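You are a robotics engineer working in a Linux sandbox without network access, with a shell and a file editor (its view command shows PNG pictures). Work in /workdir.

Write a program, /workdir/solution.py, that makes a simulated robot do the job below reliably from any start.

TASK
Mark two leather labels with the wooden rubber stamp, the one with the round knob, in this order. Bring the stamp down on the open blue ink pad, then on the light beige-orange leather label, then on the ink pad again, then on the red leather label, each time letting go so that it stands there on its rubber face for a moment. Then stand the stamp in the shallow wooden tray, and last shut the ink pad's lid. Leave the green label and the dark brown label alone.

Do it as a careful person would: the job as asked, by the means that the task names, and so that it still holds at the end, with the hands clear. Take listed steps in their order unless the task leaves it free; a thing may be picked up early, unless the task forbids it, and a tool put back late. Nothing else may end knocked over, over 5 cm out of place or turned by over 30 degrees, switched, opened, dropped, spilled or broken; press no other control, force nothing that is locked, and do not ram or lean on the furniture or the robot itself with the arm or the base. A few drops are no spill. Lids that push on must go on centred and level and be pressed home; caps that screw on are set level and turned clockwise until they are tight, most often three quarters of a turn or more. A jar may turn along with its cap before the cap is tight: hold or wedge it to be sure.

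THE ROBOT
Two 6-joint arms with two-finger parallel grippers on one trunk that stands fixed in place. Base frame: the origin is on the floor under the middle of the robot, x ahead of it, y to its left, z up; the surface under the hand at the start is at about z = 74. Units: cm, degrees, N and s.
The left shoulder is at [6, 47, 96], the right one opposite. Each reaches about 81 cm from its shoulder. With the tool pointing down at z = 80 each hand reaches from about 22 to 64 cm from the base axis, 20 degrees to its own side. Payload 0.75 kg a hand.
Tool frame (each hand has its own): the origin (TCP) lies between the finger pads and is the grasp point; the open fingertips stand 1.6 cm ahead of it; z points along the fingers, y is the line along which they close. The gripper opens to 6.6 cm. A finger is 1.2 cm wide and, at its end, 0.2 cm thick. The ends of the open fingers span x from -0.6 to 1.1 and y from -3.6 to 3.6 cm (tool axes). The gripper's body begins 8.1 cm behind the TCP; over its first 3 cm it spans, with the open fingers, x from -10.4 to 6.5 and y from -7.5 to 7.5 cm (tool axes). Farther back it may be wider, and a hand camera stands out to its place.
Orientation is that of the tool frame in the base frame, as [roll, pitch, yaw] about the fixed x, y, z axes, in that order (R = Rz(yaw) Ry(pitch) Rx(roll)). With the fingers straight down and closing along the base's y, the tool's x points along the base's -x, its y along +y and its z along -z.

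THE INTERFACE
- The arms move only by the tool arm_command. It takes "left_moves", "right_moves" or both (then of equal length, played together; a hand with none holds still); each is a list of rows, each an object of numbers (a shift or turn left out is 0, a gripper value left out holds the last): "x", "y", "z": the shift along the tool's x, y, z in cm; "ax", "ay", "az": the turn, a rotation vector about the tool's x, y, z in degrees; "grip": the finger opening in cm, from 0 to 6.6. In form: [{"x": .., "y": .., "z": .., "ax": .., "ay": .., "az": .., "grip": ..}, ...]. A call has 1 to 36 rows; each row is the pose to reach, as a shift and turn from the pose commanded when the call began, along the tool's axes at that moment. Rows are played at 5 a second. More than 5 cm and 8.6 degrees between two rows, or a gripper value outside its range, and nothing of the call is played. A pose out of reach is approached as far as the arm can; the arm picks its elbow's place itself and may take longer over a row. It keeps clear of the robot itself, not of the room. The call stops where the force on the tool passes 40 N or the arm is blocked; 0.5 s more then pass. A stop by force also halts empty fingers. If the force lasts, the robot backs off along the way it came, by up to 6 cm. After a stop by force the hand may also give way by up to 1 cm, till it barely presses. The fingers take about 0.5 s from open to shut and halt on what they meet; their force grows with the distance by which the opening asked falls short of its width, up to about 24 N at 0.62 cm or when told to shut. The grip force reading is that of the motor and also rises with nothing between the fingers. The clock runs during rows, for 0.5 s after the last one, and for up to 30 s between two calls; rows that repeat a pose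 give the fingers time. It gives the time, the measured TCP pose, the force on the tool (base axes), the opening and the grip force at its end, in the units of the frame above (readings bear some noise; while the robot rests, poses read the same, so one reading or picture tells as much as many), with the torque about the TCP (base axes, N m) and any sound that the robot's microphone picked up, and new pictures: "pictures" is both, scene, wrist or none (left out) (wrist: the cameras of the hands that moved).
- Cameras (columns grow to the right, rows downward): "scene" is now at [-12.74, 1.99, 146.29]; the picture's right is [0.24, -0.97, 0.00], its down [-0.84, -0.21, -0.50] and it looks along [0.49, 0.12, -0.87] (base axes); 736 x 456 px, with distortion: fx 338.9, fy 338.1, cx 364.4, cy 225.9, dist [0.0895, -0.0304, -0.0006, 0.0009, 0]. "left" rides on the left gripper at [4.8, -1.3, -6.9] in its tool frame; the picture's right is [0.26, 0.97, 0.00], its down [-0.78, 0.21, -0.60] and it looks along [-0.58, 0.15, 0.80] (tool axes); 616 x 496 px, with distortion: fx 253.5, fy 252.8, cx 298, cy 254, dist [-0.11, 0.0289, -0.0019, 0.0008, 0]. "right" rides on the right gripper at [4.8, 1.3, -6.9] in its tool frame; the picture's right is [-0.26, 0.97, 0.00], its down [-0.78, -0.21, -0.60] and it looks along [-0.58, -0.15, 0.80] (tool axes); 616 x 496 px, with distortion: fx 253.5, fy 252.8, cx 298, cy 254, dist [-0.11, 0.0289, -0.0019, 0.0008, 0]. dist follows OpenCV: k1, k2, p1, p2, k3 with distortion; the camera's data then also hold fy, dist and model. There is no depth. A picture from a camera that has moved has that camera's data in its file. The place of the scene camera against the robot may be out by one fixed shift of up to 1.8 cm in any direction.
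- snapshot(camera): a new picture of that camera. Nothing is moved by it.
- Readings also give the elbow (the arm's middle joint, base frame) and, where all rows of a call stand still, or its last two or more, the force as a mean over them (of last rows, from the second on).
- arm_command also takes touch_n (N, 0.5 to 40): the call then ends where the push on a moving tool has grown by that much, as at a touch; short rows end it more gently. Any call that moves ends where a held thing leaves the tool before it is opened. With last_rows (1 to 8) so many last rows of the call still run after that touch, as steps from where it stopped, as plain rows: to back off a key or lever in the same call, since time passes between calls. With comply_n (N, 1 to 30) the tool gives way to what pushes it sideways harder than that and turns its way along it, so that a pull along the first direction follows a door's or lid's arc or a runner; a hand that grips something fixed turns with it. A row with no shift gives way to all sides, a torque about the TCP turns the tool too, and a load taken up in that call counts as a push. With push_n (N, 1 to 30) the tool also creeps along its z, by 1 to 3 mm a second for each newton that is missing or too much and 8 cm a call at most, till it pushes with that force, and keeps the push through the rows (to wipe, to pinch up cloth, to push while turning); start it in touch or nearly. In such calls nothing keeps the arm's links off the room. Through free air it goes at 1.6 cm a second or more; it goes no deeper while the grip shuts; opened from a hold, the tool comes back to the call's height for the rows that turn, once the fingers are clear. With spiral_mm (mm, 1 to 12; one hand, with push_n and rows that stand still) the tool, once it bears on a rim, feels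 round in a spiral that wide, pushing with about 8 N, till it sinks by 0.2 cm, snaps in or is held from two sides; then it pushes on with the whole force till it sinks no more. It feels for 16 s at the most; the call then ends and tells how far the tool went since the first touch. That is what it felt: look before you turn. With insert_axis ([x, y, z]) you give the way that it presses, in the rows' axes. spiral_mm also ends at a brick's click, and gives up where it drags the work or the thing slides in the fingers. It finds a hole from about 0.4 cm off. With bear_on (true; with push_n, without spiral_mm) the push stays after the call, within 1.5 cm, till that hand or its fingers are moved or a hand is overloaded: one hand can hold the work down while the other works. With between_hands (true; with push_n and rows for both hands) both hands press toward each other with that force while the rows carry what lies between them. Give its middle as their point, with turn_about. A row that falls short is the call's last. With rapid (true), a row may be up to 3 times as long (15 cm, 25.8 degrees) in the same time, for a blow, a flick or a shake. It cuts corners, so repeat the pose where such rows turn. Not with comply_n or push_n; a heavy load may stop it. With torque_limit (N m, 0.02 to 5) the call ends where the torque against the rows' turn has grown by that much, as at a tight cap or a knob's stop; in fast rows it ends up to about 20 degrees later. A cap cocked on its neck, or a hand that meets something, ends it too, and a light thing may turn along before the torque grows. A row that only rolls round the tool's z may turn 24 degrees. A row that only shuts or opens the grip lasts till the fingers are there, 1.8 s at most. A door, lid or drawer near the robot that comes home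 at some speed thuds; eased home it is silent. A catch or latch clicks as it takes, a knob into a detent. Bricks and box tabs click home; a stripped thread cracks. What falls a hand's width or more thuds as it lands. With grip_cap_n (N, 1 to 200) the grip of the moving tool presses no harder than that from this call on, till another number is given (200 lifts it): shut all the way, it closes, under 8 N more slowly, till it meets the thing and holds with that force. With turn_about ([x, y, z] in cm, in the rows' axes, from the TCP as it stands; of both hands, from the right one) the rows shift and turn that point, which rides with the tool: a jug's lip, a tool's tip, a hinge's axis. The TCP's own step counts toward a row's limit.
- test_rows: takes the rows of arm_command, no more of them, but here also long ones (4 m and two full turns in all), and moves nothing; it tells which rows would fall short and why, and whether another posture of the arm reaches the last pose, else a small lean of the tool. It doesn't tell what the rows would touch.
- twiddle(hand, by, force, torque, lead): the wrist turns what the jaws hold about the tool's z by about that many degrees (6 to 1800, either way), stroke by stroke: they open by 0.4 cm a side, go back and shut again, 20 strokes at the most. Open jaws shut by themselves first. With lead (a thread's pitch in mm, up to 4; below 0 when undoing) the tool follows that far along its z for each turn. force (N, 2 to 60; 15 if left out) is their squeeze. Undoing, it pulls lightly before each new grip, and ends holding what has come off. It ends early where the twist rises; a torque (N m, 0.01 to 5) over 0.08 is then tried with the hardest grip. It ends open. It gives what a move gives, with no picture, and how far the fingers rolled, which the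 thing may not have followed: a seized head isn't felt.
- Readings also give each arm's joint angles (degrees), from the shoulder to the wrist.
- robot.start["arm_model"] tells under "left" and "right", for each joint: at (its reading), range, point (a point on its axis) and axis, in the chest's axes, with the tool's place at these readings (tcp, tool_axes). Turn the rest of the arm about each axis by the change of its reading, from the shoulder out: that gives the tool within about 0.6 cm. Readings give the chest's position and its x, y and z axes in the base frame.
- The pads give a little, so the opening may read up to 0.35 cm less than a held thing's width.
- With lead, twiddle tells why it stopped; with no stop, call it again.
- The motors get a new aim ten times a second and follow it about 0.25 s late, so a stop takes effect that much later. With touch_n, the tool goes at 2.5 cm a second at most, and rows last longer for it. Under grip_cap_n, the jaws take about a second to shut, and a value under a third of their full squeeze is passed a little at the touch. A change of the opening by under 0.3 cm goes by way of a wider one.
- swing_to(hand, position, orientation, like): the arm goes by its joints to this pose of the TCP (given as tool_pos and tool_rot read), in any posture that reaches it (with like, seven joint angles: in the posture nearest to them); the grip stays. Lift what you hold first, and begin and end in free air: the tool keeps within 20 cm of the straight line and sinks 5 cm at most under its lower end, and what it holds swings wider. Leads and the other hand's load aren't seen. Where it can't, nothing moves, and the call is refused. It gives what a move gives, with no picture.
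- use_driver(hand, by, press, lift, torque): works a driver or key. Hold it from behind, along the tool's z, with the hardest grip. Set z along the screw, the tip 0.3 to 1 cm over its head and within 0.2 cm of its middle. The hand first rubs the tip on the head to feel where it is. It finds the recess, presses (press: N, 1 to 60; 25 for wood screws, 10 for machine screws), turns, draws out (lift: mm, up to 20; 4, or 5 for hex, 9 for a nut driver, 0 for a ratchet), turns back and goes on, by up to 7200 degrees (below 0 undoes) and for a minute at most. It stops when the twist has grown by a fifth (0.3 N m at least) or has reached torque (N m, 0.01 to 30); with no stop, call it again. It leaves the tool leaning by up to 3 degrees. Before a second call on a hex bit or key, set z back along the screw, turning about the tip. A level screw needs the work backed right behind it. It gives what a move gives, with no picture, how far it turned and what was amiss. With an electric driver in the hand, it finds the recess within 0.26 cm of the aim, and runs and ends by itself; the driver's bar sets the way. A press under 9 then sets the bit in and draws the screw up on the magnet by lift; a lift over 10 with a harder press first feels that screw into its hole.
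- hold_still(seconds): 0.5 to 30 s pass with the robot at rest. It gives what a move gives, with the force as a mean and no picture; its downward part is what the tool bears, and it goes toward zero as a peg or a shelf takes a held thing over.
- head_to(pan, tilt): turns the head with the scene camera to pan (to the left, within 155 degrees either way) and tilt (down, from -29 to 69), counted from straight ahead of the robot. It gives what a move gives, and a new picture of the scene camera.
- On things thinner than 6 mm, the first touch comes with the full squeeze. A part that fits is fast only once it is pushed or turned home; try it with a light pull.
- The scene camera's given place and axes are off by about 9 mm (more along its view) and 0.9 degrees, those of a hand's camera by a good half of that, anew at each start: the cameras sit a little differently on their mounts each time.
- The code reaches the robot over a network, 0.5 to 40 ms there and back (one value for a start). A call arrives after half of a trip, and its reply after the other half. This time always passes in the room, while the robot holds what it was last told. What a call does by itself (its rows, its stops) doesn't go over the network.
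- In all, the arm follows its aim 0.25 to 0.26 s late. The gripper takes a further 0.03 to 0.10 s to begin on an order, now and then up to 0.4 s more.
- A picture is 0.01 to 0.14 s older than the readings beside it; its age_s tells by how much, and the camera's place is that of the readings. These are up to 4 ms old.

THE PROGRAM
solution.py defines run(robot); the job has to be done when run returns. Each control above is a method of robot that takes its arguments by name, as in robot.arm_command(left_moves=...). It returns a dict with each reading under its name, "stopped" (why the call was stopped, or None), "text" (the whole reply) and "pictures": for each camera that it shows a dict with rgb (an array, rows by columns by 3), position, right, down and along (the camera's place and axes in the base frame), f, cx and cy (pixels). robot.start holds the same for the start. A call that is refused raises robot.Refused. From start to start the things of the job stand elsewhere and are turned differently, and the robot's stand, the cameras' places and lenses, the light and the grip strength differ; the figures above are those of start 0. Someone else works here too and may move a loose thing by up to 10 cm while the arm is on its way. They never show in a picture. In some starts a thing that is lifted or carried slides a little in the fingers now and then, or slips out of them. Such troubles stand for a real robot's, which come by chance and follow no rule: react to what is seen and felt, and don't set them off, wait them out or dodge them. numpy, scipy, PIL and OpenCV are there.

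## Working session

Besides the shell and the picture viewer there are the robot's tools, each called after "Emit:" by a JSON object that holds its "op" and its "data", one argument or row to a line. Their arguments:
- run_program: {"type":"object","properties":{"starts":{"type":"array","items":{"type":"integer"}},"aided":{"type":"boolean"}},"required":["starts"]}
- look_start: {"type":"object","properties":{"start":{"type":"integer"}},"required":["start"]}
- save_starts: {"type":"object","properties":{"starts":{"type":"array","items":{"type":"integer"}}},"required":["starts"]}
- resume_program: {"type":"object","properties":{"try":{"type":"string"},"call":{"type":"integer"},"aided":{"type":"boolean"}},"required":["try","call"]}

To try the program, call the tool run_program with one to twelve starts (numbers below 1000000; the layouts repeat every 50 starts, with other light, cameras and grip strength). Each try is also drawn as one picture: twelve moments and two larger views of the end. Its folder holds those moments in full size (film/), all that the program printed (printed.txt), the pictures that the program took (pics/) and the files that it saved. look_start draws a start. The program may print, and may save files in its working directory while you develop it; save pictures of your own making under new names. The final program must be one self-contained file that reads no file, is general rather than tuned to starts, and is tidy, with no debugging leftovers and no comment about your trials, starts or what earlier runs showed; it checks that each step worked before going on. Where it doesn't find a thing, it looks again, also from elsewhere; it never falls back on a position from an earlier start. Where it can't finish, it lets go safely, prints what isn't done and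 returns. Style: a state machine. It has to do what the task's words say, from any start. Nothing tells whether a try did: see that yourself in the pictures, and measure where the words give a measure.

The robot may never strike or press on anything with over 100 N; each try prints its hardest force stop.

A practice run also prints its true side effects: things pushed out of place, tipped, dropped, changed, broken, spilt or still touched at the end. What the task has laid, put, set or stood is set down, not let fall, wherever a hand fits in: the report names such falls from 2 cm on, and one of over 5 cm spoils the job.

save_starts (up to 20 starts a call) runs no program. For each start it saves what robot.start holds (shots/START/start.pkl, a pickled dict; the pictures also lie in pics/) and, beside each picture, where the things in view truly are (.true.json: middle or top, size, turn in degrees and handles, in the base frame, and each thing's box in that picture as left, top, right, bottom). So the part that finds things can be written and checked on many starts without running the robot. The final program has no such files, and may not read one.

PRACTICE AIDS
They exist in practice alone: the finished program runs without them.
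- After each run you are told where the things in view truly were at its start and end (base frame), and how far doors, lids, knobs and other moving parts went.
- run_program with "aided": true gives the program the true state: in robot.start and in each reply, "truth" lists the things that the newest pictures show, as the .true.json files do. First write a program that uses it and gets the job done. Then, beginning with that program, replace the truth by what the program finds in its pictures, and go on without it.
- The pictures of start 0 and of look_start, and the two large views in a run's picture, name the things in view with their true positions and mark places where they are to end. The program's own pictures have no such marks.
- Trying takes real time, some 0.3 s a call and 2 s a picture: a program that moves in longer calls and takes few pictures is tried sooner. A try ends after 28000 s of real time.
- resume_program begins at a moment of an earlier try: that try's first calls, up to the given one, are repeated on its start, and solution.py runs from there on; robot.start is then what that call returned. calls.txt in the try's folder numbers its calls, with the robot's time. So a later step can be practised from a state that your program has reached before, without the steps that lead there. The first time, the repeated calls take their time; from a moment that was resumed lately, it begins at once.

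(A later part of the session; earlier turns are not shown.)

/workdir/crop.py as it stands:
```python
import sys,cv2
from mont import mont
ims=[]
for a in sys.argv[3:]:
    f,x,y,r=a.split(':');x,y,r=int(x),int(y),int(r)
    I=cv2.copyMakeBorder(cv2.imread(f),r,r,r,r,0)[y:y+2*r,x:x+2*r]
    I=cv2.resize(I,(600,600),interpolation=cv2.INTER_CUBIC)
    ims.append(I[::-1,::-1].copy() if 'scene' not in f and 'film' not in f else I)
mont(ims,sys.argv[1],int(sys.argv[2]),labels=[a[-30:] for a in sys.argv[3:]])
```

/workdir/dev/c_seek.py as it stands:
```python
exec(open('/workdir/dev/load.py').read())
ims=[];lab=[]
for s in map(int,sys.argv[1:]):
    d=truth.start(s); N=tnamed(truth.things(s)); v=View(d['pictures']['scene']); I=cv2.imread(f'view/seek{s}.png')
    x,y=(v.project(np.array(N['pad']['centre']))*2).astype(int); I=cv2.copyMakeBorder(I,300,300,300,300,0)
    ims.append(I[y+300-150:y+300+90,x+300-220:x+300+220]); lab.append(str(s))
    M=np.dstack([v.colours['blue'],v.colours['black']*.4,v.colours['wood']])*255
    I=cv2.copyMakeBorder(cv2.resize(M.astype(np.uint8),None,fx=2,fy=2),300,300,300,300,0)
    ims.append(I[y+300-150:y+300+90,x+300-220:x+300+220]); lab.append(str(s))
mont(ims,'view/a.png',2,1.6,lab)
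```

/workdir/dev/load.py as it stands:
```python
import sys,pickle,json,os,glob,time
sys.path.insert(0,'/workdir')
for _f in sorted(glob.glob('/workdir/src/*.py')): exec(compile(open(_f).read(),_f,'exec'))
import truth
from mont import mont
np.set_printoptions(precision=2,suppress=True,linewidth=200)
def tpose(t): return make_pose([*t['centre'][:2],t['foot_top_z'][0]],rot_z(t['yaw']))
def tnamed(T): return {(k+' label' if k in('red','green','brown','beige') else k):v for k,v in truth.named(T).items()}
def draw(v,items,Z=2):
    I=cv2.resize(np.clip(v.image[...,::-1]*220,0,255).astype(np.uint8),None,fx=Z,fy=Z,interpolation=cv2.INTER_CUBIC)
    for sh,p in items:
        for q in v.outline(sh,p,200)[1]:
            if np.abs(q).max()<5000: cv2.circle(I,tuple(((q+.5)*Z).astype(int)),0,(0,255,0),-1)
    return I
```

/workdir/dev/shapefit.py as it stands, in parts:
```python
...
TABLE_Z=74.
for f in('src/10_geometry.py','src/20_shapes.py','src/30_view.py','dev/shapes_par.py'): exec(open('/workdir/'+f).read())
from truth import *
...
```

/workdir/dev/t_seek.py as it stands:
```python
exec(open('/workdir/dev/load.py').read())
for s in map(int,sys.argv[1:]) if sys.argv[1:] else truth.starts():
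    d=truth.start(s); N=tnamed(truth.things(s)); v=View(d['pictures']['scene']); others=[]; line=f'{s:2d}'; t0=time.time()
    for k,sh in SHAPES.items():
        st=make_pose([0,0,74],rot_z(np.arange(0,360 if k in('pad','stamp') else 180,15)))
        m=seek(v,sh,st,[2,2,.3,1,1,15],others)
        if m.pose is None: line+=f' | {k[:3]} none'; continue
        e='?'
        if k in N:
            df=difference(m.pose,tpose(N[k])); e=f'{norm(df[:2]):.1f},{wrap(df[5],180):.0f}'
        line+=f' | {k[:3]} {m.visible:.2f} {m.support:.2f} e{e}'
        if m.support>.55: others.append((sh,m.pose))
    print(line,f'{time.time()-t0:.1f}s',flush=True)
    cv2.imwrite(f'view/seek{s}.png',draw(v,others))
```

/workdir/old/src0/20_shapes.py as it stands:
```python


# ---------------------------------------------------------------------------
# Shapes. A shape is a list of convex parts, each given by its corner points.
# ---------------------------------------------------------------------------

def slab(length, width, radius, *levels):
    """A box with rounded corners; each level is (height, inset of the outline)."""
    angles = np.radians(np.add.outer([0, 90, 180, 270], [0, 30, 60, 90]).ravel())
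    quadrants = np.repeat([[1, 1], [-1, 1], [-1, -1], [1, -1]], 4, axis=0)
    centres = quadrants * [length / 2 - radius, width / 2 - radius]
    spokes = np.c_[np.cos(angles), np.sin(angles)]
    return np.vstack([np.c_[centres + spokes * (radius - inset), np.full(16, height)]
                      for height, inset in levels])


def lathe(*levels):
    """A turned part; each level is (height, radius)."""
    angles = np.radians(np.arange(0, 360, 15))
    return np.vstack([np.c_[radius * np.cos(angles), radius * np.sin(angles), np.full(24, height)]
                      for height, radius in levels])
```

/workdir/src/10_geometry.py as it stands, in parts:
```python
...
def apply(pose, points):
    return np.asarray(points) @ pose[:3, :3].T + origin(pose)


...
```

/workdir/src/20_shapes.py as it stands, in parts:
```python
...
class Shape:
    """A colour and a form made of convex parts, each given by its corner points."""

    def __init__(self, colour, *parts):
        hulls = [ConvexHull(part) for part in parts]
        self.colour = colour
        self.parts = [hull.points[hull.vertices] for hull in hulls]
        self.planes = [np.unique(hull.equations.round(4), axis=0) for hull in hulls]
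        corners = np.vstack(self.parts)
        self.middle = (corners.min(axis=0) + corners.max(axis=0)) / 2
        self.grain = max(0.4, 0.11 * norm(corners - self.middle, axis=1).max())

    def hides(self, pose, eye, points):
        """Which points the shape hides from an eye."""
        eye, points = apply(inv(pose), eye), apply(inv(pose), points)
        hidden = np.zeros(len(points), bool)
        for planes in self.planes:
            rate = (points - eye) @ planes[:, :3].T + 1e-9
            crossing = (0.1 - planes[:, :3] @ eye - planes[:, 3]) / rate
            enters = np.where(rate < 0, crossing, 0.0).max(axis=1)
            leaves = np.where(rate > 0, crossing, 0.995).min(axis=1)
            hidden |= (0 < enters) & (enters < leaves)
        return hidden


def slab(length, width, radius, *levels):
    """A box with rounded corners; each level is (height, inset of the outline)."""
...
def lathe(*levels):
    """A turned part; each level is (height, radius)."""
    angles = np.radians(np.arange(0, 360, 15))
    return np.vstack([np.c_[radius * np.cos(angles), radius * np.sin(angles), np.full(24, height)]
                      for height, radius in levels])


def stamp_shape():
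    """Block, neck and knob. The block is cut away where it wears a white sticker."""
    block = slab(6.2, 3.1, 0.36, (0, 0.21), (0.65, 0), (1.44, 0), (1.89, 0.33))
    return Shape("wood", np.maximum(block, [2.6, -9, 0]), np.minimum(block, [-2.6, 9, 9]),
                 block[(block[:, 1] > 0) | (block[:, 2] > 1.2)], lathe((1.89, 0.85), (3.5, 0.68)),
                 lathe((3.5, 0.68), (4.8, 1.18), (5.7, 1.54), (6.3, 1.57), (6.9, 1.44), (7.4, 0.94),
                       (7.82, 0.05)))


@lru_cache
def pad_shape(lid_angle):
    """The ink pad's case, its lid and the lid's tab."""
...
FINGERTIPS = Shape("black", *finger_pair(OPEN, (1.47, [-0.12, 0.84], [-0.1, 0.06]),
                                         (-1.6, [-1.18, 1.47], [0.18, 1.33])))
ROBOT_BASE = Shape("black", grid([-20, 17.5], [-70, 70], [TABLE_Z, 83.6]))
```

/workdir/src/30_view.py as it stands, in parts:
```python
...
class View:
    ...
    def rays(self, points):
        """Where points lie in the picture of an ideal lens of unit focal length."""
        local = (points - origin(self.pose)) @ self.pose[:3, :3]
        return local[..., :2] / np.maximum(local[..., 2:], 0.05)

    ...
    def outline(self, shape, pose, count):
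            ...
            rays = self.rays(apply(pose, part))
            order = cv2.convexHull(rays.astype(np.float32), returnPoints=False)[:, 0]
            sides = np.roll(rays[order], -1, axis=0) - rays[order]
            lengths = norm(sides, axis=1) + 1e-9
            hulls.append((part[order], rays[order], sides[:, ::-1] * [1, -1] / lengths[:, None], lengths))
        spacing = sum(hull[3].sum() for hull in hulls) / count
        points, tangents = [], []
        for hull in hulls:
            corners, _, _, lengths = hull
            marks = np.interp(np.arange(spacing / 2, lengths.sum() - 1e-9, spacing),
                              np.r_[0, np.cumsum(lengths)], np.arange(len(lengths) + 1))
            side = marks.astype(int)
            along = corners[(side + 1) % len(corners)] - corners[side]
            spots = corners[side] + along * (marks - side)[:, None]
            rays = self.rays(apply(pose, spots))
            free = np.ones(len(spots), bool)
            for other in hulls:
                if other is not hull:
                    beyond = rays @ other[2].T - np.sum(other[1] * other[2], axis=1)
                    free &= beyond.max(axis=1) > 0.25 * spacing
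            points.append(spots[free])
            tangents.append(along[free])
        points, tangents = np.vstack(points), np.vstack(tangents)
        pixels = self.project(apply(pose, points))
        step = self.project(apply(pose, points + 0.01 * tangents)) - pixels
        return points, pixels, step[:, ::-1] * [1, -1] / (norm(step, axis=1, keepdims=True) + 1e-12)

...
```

View /workdir/view/a.png

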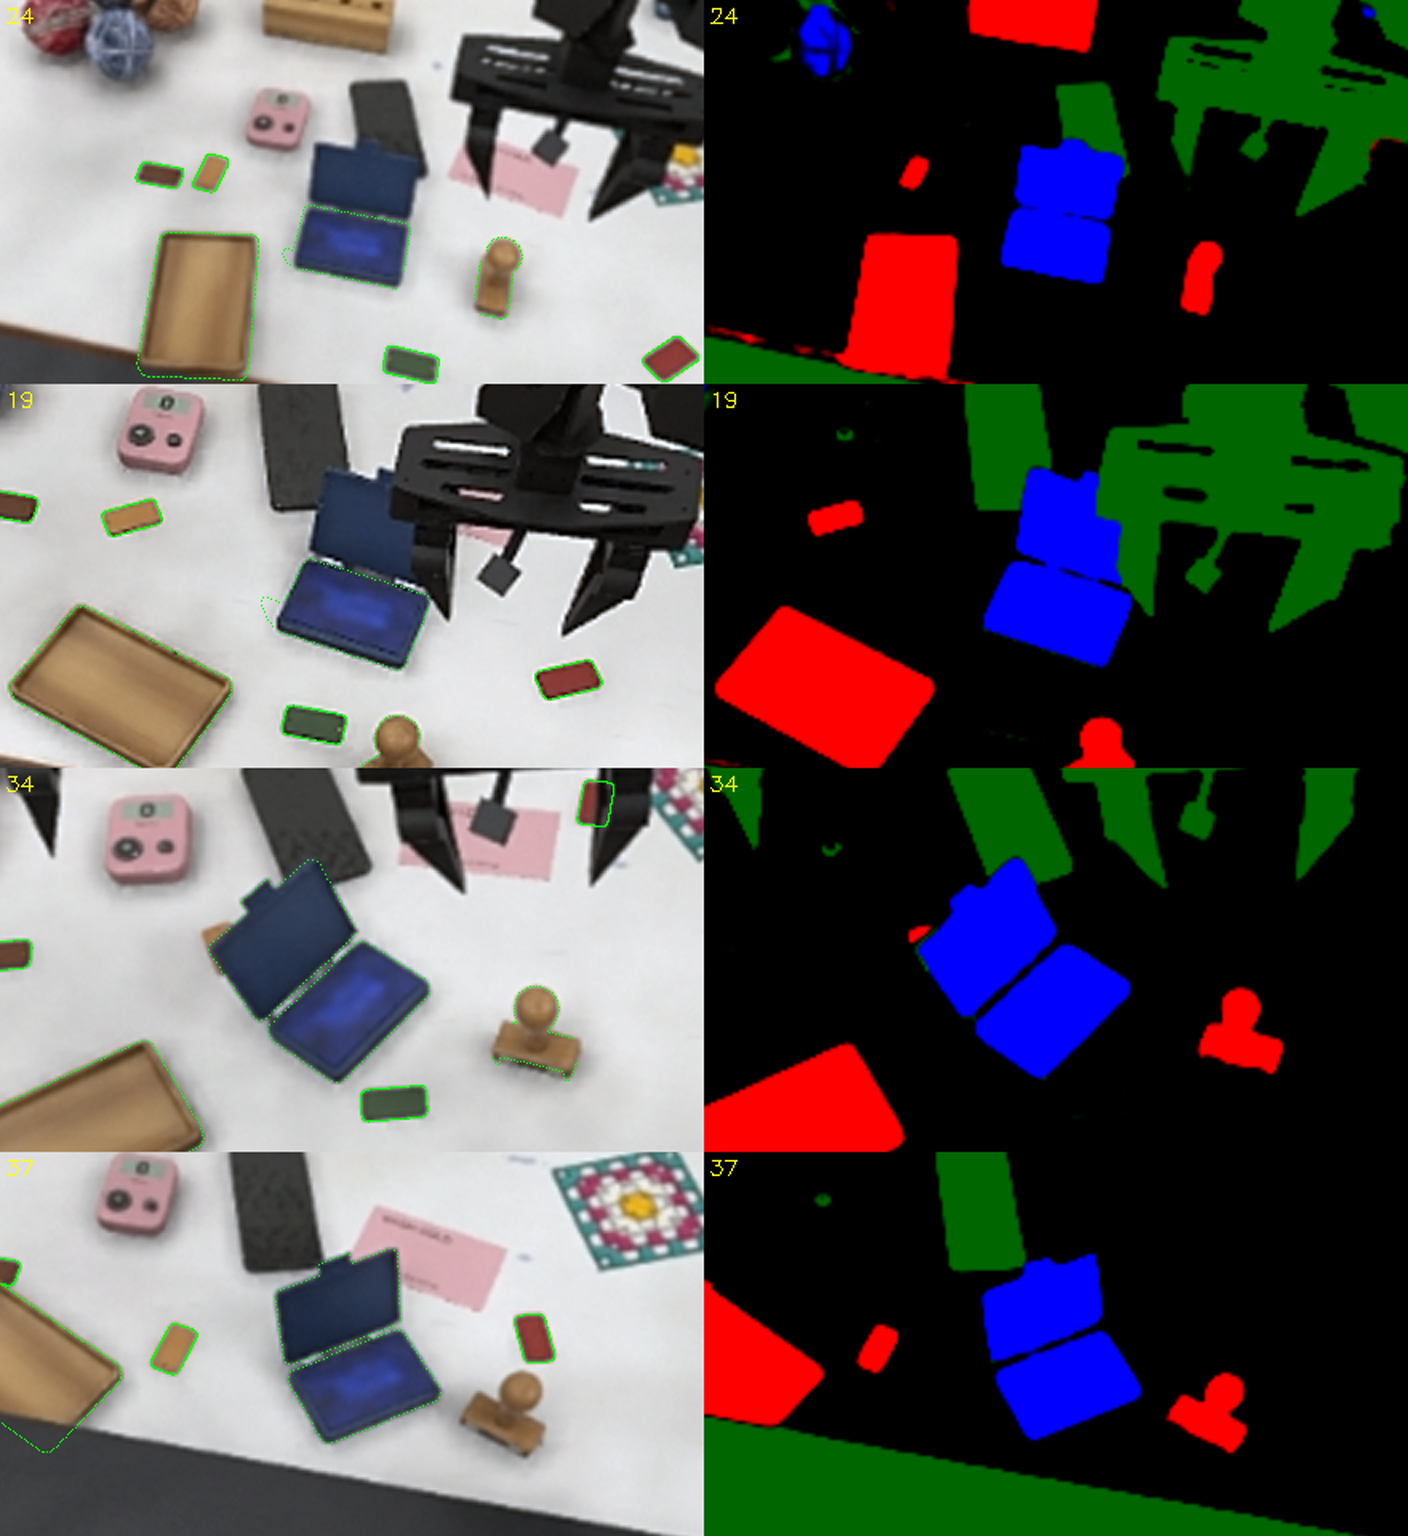

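```bash
cd /workdir && python - <<'E'
import re
p='src/20_shapes.py'; s=open(p).read()
s=s.replace('''    """A colour and a form made of convex parts, each given by its corner points."""

    def __init__(self, colour, *parts):
        hulls = [ConvexHull(part) for part in parts]
        self.colour = colour
''','''    """A colour and a form made of convex parts, each given by its corner points.

    The function `telling` picks the points whose outline can be trusted to show that colour.
    """

    def __init__(self, colour, *parts, telling=lambda points: np.ones(len(points), bool)):
        hulls = [ConvexHull(part) for part in parts]
        self.colour, self.telling = colour, telling
''')
a=s.index('def stamp_shape'); b=s.index('@lru_cache\ndef pad_shape')
s=s[:a]+'''def stamp_shape():
    """Block, neck and knob. One long side of the block wears a white sticker."""
    return Shape("wood", slab(6.2, 3.1, 0.36, (0, 0.21), (0.65, 0), (1.44, 0), (1.89, 0.33)),
                 lathe((1.89, 0.85), (3.5, 0.68)),
                 lathe((3.5, 0.68), (4.8, 1.18), (5.7, 1.54), (6.3, 1.57), (6.9, 1.44), (7.4, 0.94), (7.82, 0.05)),
                 telling=lambda points: (np.abs(points[:, 0]) > 2.5) | (points[:, 2] > 1.2))


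'''+s[b:]
s=s.replace('''(-1.6, [-1.18, 1.47], [0.18, 1.33])))''','''(-1.6, [-1.18, 1.47], [0.18, 1.33])),
                   telling=lambda points: points[:, 2] > -1.5)''')
open(p,'w').write(s)
p='src/30_view.py'; s=open(p).read()
s=s.replace("corners, _, _, lengths = hull","corners, _, outward, lengths = hull")
s=s.replace('''            rays = self.rays(apply(pose, spots))
            free = np.ones(len(spots), bool)
''','''            rays = self.rays(apply(pose, spots)) + np.multiply.outer([0, 4 / self.focal[0]], outward[side])
            free = shape.telling(spots)
''').replace("free &= beyond.max(axis=1) > 0.25 * spacing","free &= np.all(beyond.max(axis=2) > 0.25 * spacing, axis=0)")
open(p,'w').write(s)
E
sed -i "s/k in('pad','stamp')/k=='pad'/" dev/t_seek.py; python dev/t_seek.py | cut -c1-200; python crop.py view/a.png 3 shots/37/pics/000_right.png:300:200:200 shots/34/pics/000_right.png:300:200:200 shots/31/pics/000_right.png:300:200:200
```

```text
 0 | pad 0.92 0.93 e2.6,1 | tra 1.00 0.91 e2.4,-1 | sta 1.00 0.97 e2.7,1 | red 1.00 1.00 e2.8,0 | gre 1.00 1.00 e2.5,0 | bro 1.00 0.99 e3.4,-2 | bei 1.00 1.00 e3.4,-1 2.3s
 1 | pad 1.00 0.96 e1.6,-1 | tra 0.83 0.85 e1.7,0 | sta 1.00 1.00 e1.5,-1 | red 1.00 1.00 e1.5,-1 | gre 1.00 1.00 e1.6,-0 | bro 1.00 1.00 e2.1,-1 | bei 1.00 1.00 e1.8,-0 1.6s
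 2 | pad 0.89 0.99 e1.0,-1 | tra 0.98 0.84 e0.7,1 | sta 0.94 1.00 e1.5,-3 | red 1.00 1.00 e1.3,-2 | gre 0.59 0.91 e1.2,-1 | bro 1.00 0.99 e0.8,-1 | bei 1.00 1.00 e1.0,-0 1.9s
 3 | pad 1.00 0.75 e0.7,-1 | tra 1.00 0.92 e0.9,-0 | sta 1.00 1.00 e0.6,0 | red 1.00 1.00 e0.6,-0 | gre 1.00 1.00 e0.7,-1 | bro 1.00 1.00 e1.5,-1 | bei 1.00 1.00 e1.2,1 1.9s
 4 | pad 1.00 1.00 e1.2,-0 | tra 1.00 0.94 e1.1,-0 | sta 1.00 1.00 e1.1,-1 | red 1.00 1.00 e1.4,-0 | gre 1.00 1.00 e1.2,-0 | bro 1.00 1.00 e1.8,-2 | bei 0.88 0.92 e1.6,0 2.2s
 5 | pad 1.00 0.99 e0.6,-0 | tra 0.80 0.93 e1.1,1 | sta 0.92 0.82 e0.6,0 | red 1.00 0.99 e0.6,-0 | gre 1.00 0.85 e0.6,-0 | bro 1.00 1.00 e0.7,0 | bei 1.00 0.96 e0.7,0 2.0s
 6 | pad 0.93 0.99 e1.8,0 | tra 1.00 0.95 e1.6,-0 | sta 1.00 0.98 e1.7,0 | red 0.85 0.76 e2.5,-0 | gre 1.00 1.00 e1.7,-0 | bro 1.00 1.00 e1.7,0 | bei 1.00 1.00 e1.6,0 2.5s
 7 | pad 0.84 1.00 e0.7,1 | tra 1.00 0.87 e0.8,1 | sta 1.00 1.00 e0.5,1 | red 1.00 1.00 e0.4,1 | gre 1.00 1.00 e0.5,0 | bro 1.00 1.00 e1.1,1 | bei 0.87 0.87 e0.9,1 1.7s
 8 | pad 1.00 0.82 e3.3,2 | tra 0.75 0.91 e2.7,2 | sta 1.00 1.00 e3.4,0 | red 1.00 1.00 e3.7,1 | gre 1.00 1.00 e2.9,2 | bro 1.00 1.00 e3.7,1 | bei 1.00 1.00 e3.5,1 1.6s
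 9 | pad 0.83 0.99 e2.0,-1 | tra 1.00 0.96 e1.8,-0 | sta 1.00 1.00 e2.1,1 | red 1.00 1.00 e2.2,0 | gre 1.00 1.00 e2.0,-1 | bro 1.00 1.00 e1.7,-0 | bei 1.00 1.00 e1.8,0 2.5s
10 | pad 1.00 0.95 e1.5,1 | tra 0.82 0.92 e1.5,2 | sta 1.00 1.00 e1.5,0 | red 0.99 1.00 e1.4,1 | gre 1.00 0.51 e64.0,-15 | bro 1.00 1.00 e1.8,0 | bei 1.00 1.00 e1.7,1 1.8s
11 | pad 1.00 0.99 e1.9,0 | tra 0.72 0.97 e2.2,-0 | sta 1.00 1.00 e1.8,-1 | red 1.00 1.00 e1.5,-0 | gre 0.63 1.00 e2.0,-1 | bro 1.00 1.00 e2.6,-1 | bei 1.00 1.00 e2.3,1 1.9s
12 | pad 1.00 0.86 e2.0,0 | tra 1.00 0.90 e1.7,0 | sta 1.00 1.00 e1.5,0 | red 1.00 1.00 e2.3,-0 | gre 1.00 1.00 e1.7,-1 | bro 1.00 1.00 e2.8,-1 | bei 1.00 1.00 e2.6,3 1.7s
13 | pad 1.00 0.99 e1.7,-1 | tra 1.00 0.96 e1.8,-0 | sta 1.00 1.00 e1.6,0 | red 1.00 1.00 e1.2,0 | gre 1.00 1.00 e1.6,-0 | bro 1.00 1.00 e1.7,2 | bei 1.00 1.00 e1.6,0 2.4s
14 | pad 1.00 0.97 e1.8,-0 | tra 0.94 0.94 e1.5,0 | sta 1.00 1.00 e2.0,-1 | red 1.00 1.00 e2.2,-1 | gre 1.00 1.00 e? | bro 1.00 1.00 e2.2,-0 | bei 1.00 1.00 e2.2,-1 2.5s
15 | pad 0.98 1.00 e1.5,-0 | tra 1.00 0.89 e1.5,-1 | sta 1.00 0.99 e1.6,-1 | red 1.00 1.00 e1.8,-1 | gre 1.00 1.00 e1.5,-1 | bro 1.00 1.00 e2.1,-1 | bei 1.00 1.00 e2.0,-1 2.2s
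16 | pad 0.85 0.99 e2.5,0 | tra 1.00 0.90 e2.4,1 | sta 1.00 0.95 e2.7,1 | red 1.00 1.00 e2.8,-0 | gre 1.00 1.00 e2.5,-0 | bro 1.00 0.99 e2.5,-2 | bei 1.00 0.97 e2.6,-1 2.2s
17 | pad 1.00 0.66 e0.8,0 | tra 1.00 0.98 e0.6,0 | sta 1.00 1.00 e0.7,1 | red 1.00 1.00 e0.7,0 | gre 1.00 1.00 e0.8,0 | bro 1.00 1.00 e0.9,-1 | bei 1.00 1.00 e0.6,0 2.4s
18 | pad 1.00 0.77 e2.9,1 | tra 1.00 1.00 e3.0,-0 | sta 1.00 1.00 e2.9,-0 | red 1.00 1.00 e2.9,1 | gre 1.00 0.96 e2.8,0 | bro 1.00 0.96 e3.1,-0 | bei 1.00 0.96 e3.1,-0 2.4s
19 | pad 0.69 0.88 e1.4,1 | tra 1.00 1.00 e1.3,0 | sta 1.00 0.98 e1.3,1 | red 1.00 1.00 e1.4,1 | gre 1.00 1.00 e1.3,-0 | bro 1.00 1.00 e1.2,0 | bei 1.00 1.00 e1.2,-0 1.6s
20 | pad 0.95 0.95 e1.2,0 | tra 0.82 0.97 e0.9,0 | sta 1.00 1.00 e1.2,0 | red 1.00 1.00 e1.3,1 | gre 1.00 1.00 e1.0,-0 | bro 1.00 1.00 e1.1,-0 | bei 1.00 1.00 e1.0,-1 2.5s
21 | pad 1.00 1.00 e2.6,-2 | tra 0.85 0.95 e? | sta 1.00 1.00 e2.8,-1 | red 1.00 1.00 e3.4,-2 | gre 1.00 1.00 e2.4,-2 | bro 1.00 1.00 e2.6,-1 | bei 1.00 1.00 e2.6,-3 2.0s
22 | pad 1.00 0.96 e0.3,1 | tra 0.83 0.97 e0.5,0 | sta 1.00 1.00 e0.4,-1 | red 1.00 1.00 e0.4,1 | gre 1.00 1.00 e0.4,0 | bro 1.00 0.98 e0.5,-0 | bei 0.77 0.93 e0.6,0 1.4s
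23 | pad 0.93 0.97 e1.0,-0 | tra 0.84 0.84 e1.1,-0 | sta 1.00 1.00 e1.2,-0 | red 1.00 1.00 e1.1,-0 | gre 1.00 1.00 e1.1,-0 | bro 1.00 1.00 e1.0,-0 | bei 1.00 1.00 e1.0,-1 2.1s
24 | pad 0.86 0.72 e0.2,-0 | tra 0.78 0.93 e? | sta 1.00 0.95 e0.8,-1 | red 1.00 1.00 e1.2,0 | gre 1.00 1.00 e0.6,-2 | bro 1.00 0.97 e0.7,-0 | bei 1.00 1.00 e0.7,1 2.2s
25 | pad 0.93 1.00 e0.6,0 | tra 1.00 0.94 e0.8,-0 | sta 0.95 0.99 e0.6,0 | red 1.00 1.00 e0.6,-1 | gre 1.00 1.00 e0.6,-0 | bro 1.00 1.00 e0.8,-1 | bei 1.00 1.00 e0.6,-0 2.4s
26 | pad 1.00 0.79 e2.8,1 | tra 0.91 0.95 e1.9,1 | sta 1.00 0.96 e2.4,1 | red 1.00 1.00 e2.9,1 | gre 1.00 1.00 e2.3,0 | bro 1.00 1.00 e2.3,1 | bei 1.00 1.00 e2.2,2 1.7s
27 | pad 1.00 0.68 e2.0,-1 | tra 1.00 0.98 e2.1,0 | sta 1.00 1.00 e1.5,-1 | red 0.98 0.99 e1.7,-0 | gre 1.00 1.00 e1.7,-1 | bro 1.00 1.00 e2.2,-1 | bei 1.00 1.00 e2.0,-0 1.5s
28 | pad 1.00 0.83 e1.8,1 | tra 1.00 0.96 e1.2,1 | sta 1.00 1.00 e1.9,1 | red 1.00 1.00 e2.2,1 | gre 1.00 1.00 e1.4,1 | bro 1.00 1.00 e1.6,1 | bei 1.00 1.00 e1.6,0 2.1s
29 | pad 0.84 0.98 e2.5,-0 | tra 0.98 0.97 e2.4,0 | sta 1.00 1.00 e2.2,-0 | red 1.00 1.00 e2.3,0 | gre 1.00 1.00 e2.4,-1 | bro 1.00 1.00 e2.9,-1 | bei 1.00 0.95 e2.7,1 2.2s
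30 | pad 0.88 0.96 e1.1,1 | tra 1.00 0.99 e1.4,-0 | sta 1.00 1.00 e1.2,-0 | red 0.80 0.68 e0.9,-5 | gre 1.00 1.00 e1.1,1 | bro 1.00 1.00 e1.5,-1 | bei 1.00 1.00 e1.3,-0 2.0s
31 | pad 1.00 0.99 e0.2,1 | tra 0.85 0.86 e0.6,0 | sta 1.00 0.99 e0.6,0 | red 1.00 1.00 e0.4,0 | gre 1.00 0.99 e0.3,0 | bro 1.00 0.95 e0.5,-0 | bei 1.00 1.00 e0.7,0 2.6s
32 | pad 1.00 0.98 e1.4,-0 | tra 1.00 0.97 e1.5,-1 | sta 1.00 0.98 e1.1,-1 | red 1.00 1.00 e1.2,0 | gre 1.00 1.00 e1.3,-1 | bro 1.00 1.00 e1.5,-2 | bei 1.00 1.00 e1.4,-2 2.4s
33 | pad 1.00 0.68 e0.9,0 | tra 1.00 1.00 e1.0,0 | sta 1.00 1.00 e0.7,-1 | red 1.00 1.00 e0.6,-1 | gre 1.00 0.94 e0.9,-1 | bro 1.00 1.00 e1.3,-1 | bei 1.00 1.00 e1.3,-1 2.2s
34 | pad 0.90 0.96 e0.5,1 | tra 0.96 0.91 e0.3,0 | sta 1.00 1.00 e0.3,0 | red 0.54 1.00 e0.3,1 | gre 1.00 1.00 e0.4,0 | bro 1.00 1.00 e0.4,1 | bei 1.00 0.51 e28.1,-21 1.9s
35 | pad 1.00 0.84 e1.8,-0 | tra 1.00 0.98 e1.6,0 | sta 1.00 0.99 e1.7,-1 | red 1.00 1.00 e1.7,-0 | gre 1.00 1.00 e1.6,0 | bro 1.00 1.00 e1.8,0 | bei 1.00 1.00 e1.8,0 2.1s
36 | pad 1.00 0.82 e0.8,-0 | tra 0.65 0.95 e0.7,-1 | sta 1.00 1.00 e1.1,-1 | red 1.00 1.00 e0.9,-1 | gre 0.56 0.90 e? | bro 1.00 1.00 e0.4,-2 | bei 1.00 1.00 e0.7,-1 1.8s
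37 | pad 0.98 0.99 e1.3,1 | tra 0.77 0.98 e0.7,1 | sta 1.00 0.96 e1.5,1 | red 1.00 1.00 e1.7,1 | gre 0.85 0.60 e? | bro 0.92 1.00 e0.9,2 | bei 1.00 1.00 e1.1,1 2.0s
```

View /workdir/view/a.png

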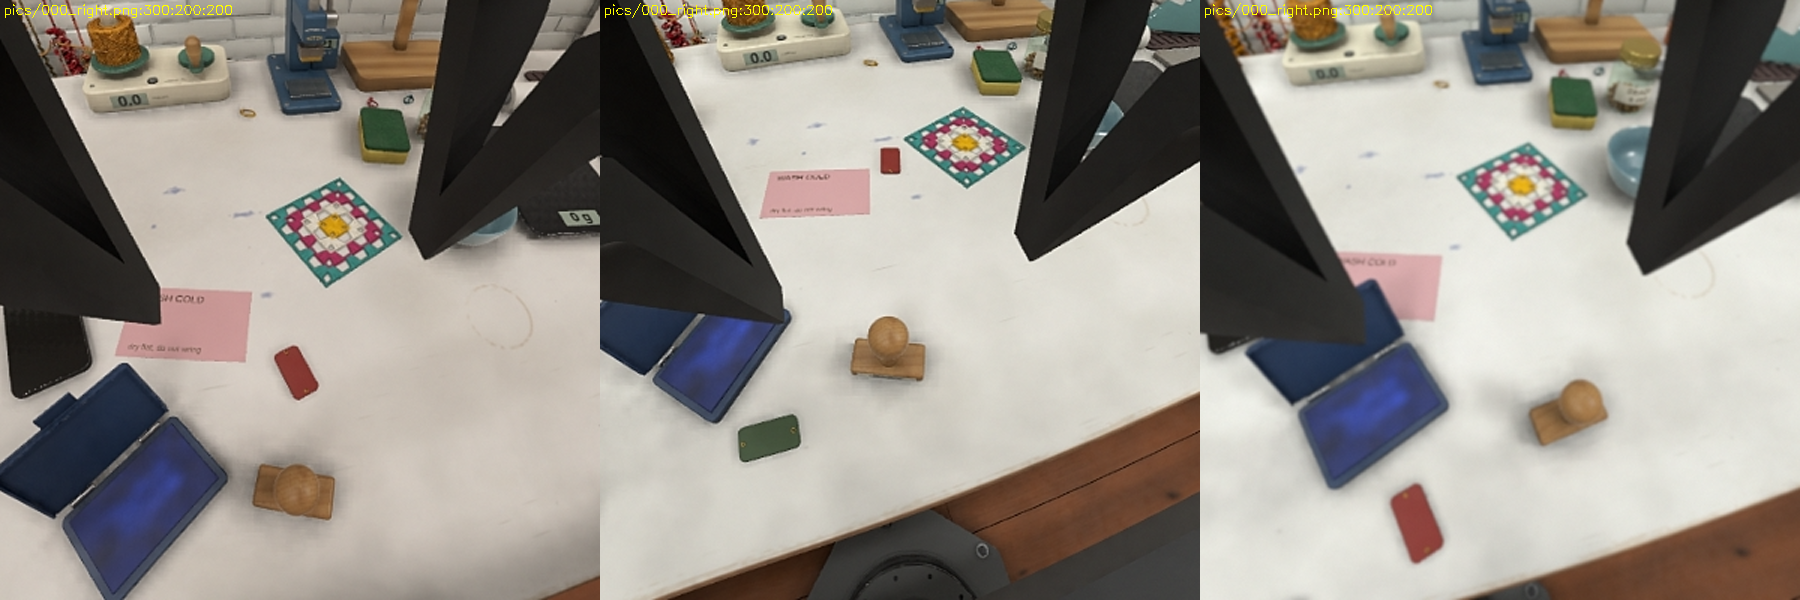

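```bash
cd /workdir && sed -i 's/y+300-150:y+300+90,x+300-220:x+300+220/y+300-90:y+300+60,x+300-100:x+300+100/g; s/,2,1.6,lab/,4,2,lab/' dev/c_seek.py && python dev/c_seek.py 17 27 33 24 3 18
```

```text
(no output)
```

View /workdir/view/a.png

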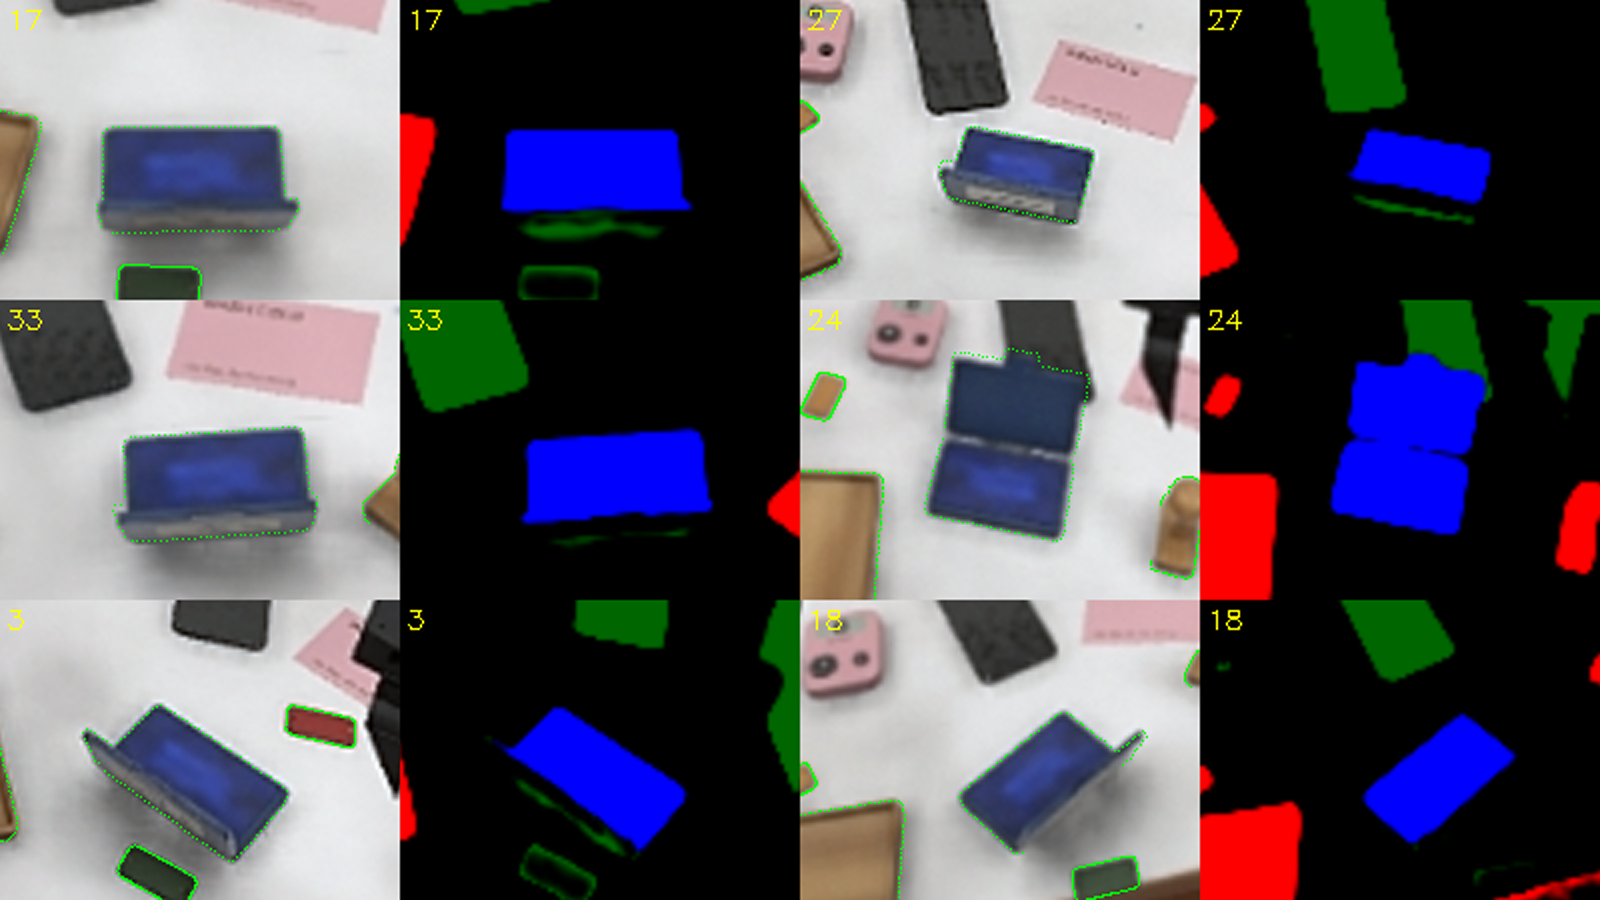

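```bash
cd /workdir && grep -E "down|grip" runs/007_start1/printed.txt | cut -c1-190; python - <<'E'
import pickle
L=pickle.load(open('runs/007_start1/log.pkl','rb'))
print(L[8][2]['text']); print(L[8][2].keys()); print(L[17][2]['text'][:600]); print({k:v for k,v in L[8][2]['pictures']['right'].items() if k!='rgb'})
E
```

```text
grip 2.74 31.1 ([26.9, -18.5, 77.9], 1, 18.0)
9 down right [35.3 -0.8 83.4] err [-0.04  0.02 -0.16] [-0.39  0.13  0.27] Fz 4.7 stamp (array([ 0.34, -0.12,  0.16]), 77.3, 0, 22.0) lid 115.0 [35.3, -0.8, 74.6]
10 down right [35.3 -0.8 82.4] err [ 0.06 -0.02 -0.07] [ 0.22 -0.02 -0.09] Fz 5.5 stamp (array([ 0.34, -0.08,  0.17]), 76.3, 1, 22.0) lid 115.0 [35.3, -0.8, 74.6]
11 down right [35.3 -0.8 81.9] err [ 0.01 -0.06 -0.07] [-0.03  0.14  0.11] Fz 3.0 stamp (array([ 0.29, -0.14,  0.17]), 75.9, 0, 22.0) lid 115.0 [35.3, -0.8, 74.6]
12 down right [35.3 -0.8 81.4] err [0.1  0.06 0.12] [ 0.17 -0.11  0.19] Fz 4.4 stamp (array([ 0.3 , -0.16,  0.08]), 75.5, 1, 22.0) lid 115.0 [35.3, -0.8, 74.6]
13 down right [35.3 -0.8 80.9] err [0.12 0.1  0.35] [ 0.34 -0.21  0.19] Fz 7.1 stamp (array([ 0.28, -0.1 ,  0.15]), 75.3, 1, 22.0) lid 115.0 [35.3, -0.8, 74.6]
14 down right [35.3 -0.8 80.4] err [0.21 0.22 0.84] [ 0.76 -0.48  0.19] Fz 10.7 stamp (array([ 0.29, -0.12,  0.16]), 75.3, 0, 22.0) lid 115.0 [35.3, -0.8, 74.6]
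15 down right [35.3 -0.8 79.9] err [0.3  0.38 1.32] [ 1.18 -0.75  0.29] Fz 15.0 stamp (array([ 0.3 , -0.18,  0.18]), 75.3, 0, 22.0) lid 115.0 [35.3, -0.8, 74.6]
grip 6.59 0.1 ([35.9, -0.5, 79.2], 0, 22.0)
grip 2.79 30.9 ([35.6, -0.7, 79.2], 0, 22.0)
33 down left [42.2  12.1  82.45] err [0.04 0.03 0.06] [-0.07 -0.21 -0.24] Fz 5.8 stamp (array([-0.34, -0.33, -0.01]), 76.4, 0, 36.0) lid 115.0 [35.3, -0.8, 74.6]
34 down left [42.2  12.1  81.45] err [0.07 0.   0.09] [-0.07 -0.21 -0.24] Fz 6.2 stamp (array([-0.37, -0.3 ,  0.06]), 75.5, 1, 36.0) lid 115.0 [35.3, -0.8, 74.6]
35 down left [42.2  12.1  80.95] err [-0.1   0.1  -0.14] [0.28 0.29 0.34] Fz 4.2 stamp (array([-0.3 , -0.3 , -0.01]), 74.7, 0, 37.0) lid 115.0 [35.3, -0.8, 74.6]
36 down left [42.2  12.1  80.45] err [-0.09  0.03 -0.06] [ 0.35  0.22 -0.14] Fz 5.6 stamp (array([-0.31, -0.23,  0.01]), 74.3, 0, 36.0) lid 115.0 [35.3, -0.8, 74.6]
37 down left [42.2  12.1  79.95] err [ 0.13 -0.16  0.44] [-0.28 -0.43 -0.14] Fz 9.2 stamp (array([-0.33, -0.24,  0.01]), 74.3, 1, 36.0) lid 115.0 [35.3, -0.8, 74.6]
38 down left [42.2  12.1  79.45] err [ 0.25 -0.24  0.91] [-0.55 -0.72 -0.14] Fz 15.1 stamp (array([-0.35, -0.36,  0.04]), 74.3, 0, 36.0) lid 115.0 [35.3, -0.8, 74.6]
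39 down left [42.2  12.1  78.95] err [ 0.48 -0.47  1.4 ] [-1.32 -1.51 -0.14] Fz 18.3 stamp (array([-0.38, -0.33,  0.05]), 74.3, 0, 36.0) lid 115.0 [35.3, -0.8, 74.6]
grip 6.59 0.0 ([42.3, 11.3, 78.2], 0, 36.0)
grip 2.77 31.0 ([42.3, 11.3, 78.3], 0, 36.0)
47 down left [38.  35.  82.1] err [ 0.02 -0.19  0.01] [-0.51 -0.23 -0.82] Fz 5.7 stamp (array([-0.32, -0.11, -0.01]), 75.9, 2, 59.0) lid 115.0 [35.3, -0.8, 74.6]
48 down left [38.  35.  81.1] err [-0.01 -0.1  -0.03] [-0.    0.   -0.65] Fz 7.0 stamp (array([-0.39, -0.2 ,  0.03]), 74.9, 2, 60.0) lid 115.0 [35.3, -0.8, 74.6]
49 down left [38.  35.  80.6] err [-0.02 -0.08  0.02] [ 0.04  0.09 -0.35] Fz 6.9 stamp (array([-0.38, -0.12, -0.02]), 74.5, 2, 60.0) lid 115.0 [35.3, -0.8, 74.6]
50 down left [38.  35.  80.1] err [ 0.05 -0.06  0.01] [-0.03 -0.09  0.15] Fz 9.2 stamp (array([-0.35, -0.14, -0.01]), 74.0, 2, 60.0) lid 115.0 [35.3, -0.8, 74.6]
51 down left [38.  35.  79.6] err [ 0.21 -0.14  0.48] [-0.53 -0.87  0.11] Fz 16.8 stamp (array([-0.31, -0.16,  0.02]), 74.0, 1, 60.0) lid 115.0 [35.3, -0.8, 74.6]
52 down left [38.  35.  79.1] err [ 0.48 -0.24  0.94] [-0.59 -1.59  0.15] Fz 21.7 stamp (array([-0.38, -0.16,  0.06]), 74.0, 0, 60.0) lid 115.0 [35.3, -0.8, 74.6]
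53 down left [38.  35.  78.6] err [ 0.73 -0.39  1.43] [-1.19 -2.33 -0.21] Fz 30.6 stamp (array([-0.33, -0.21,  0.07]), 74.0, 1, 60.0) lid 115.0 [35.3, -0.8, 74.6]
grip 6.57 0.1 ([38.4, 34.5, 77.9], 0, 60.0)
grip 0.0 23.8 ([38.4, 34.5, 77.9], 0, 60.0)
time_s: 12.7
left_tool_pos: [37.82, 17.87, 95.68]
left_tool_rot: [179.4, -0.4, -180.0]
left_force: [0.0, 0.0, 0.0]
left_ft_torque: [-0.09, -0.01, -0.01]
left_gripper_width: 6.59
left_gripper_force: 0.0
left_joint angles: [42.5, 16.6, 0.0, 87.6, -0.1, 76.5, 42.5]
left_elbow: [16.82, 37.52, 123.27]
right_tool_pos: [35.14, -0.91, 86.12]
right_tool_rot: [-180.0, 9.6, -122.2]
right_force: [-10.9, -16.7, -0.8]
right_ft_torque: [0.21, -0.23, 0.0]
right_gripper_width: 2.73
right_gripper_force: 31.0
right_joint angles: [57.7, 37.6, 0.0, 72.5, 0.1, 60.3, -0.2]
right_elbow: [18.32, -27.72, 115.99]
right joints allow a turn about the tool's z of: [170.0, -170.0]
chest position: [-0.01, 0.0, 96.0]
chest axes: [[1.0, 0.0, 0.0], [0.0, 1.0, 0.0], [0.0, 0.0, 1.0]]
head pan, tilt: [0.0, 50.0]
dict_keys(['stopped', 'text', 'time_s', 'left_tool_pos', 'left_tool_rot', 'left_force', 'left_ft_torque', 'left_gripper_width', 'left_gripper_force', 'left_joint angles', 'left_elbow', 'right_tool_pos', 'right_tool_rot', 'right_force', 'right_ft_torque', 'right_gripper_width', 'right_gripper_force', 'right_joint angles', 'right_elbow', "right joints allow a turn about the tool's z of", 'chest position', 'chest axes', 'head pan, tilt', 'truth', 'pictures'])
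time_s: 21.1
left_tool_pos: [37.81, 17.87, 95.67]
left_tool_rot: [179.4, -0.4, -180.0]
left_force: [-0.1, 0.7, 0.2]
left_ft_torque: [-0.06, 0.0, 0.02]
left_gripper_width: 6.59
left_gripper_force: 0.1
left_joint angles: [42.5, 16.6, 0.0, 87.6, -0.1, 76.5, 42.5]
left_elbow: [16.82, 37.52, 123.27]
right_tool_pos: [35.62, -0.39, 81.24]
right_tool_rot: [-180.0, 11.5, -122.1]
right_force: [-2.9, -2.2, -0.7]
right_ft_torque: [0.19, -0.27, -0.02]
right_gripper_width: 2.73
right_gripper_force: 30.5
right_joint angles: [57.6, 41.9, 0.0, 74.9, 0.0, 51.7, -0.4]
right_elbow: [18.94, -26.39, 114.54]
right j
{'position': array([30.84, -5.28, 92.22]), 'right': array([-0.6829,  0.7291,  0.0447]), 'down': array([0.5299, 0.4525, 0.7172]), 'along': array([ 0.5027,  0.5135, -0.6954]), 'f': 253.5, 'cx': 298.0, 'cy': 254.0, 'fy': 252.8, 'dist': array([-0.11  ,  0.0289, -0.0019,  0.0008,  0.    ]), 'model': 'radial', 'age_s': 0.041}
```

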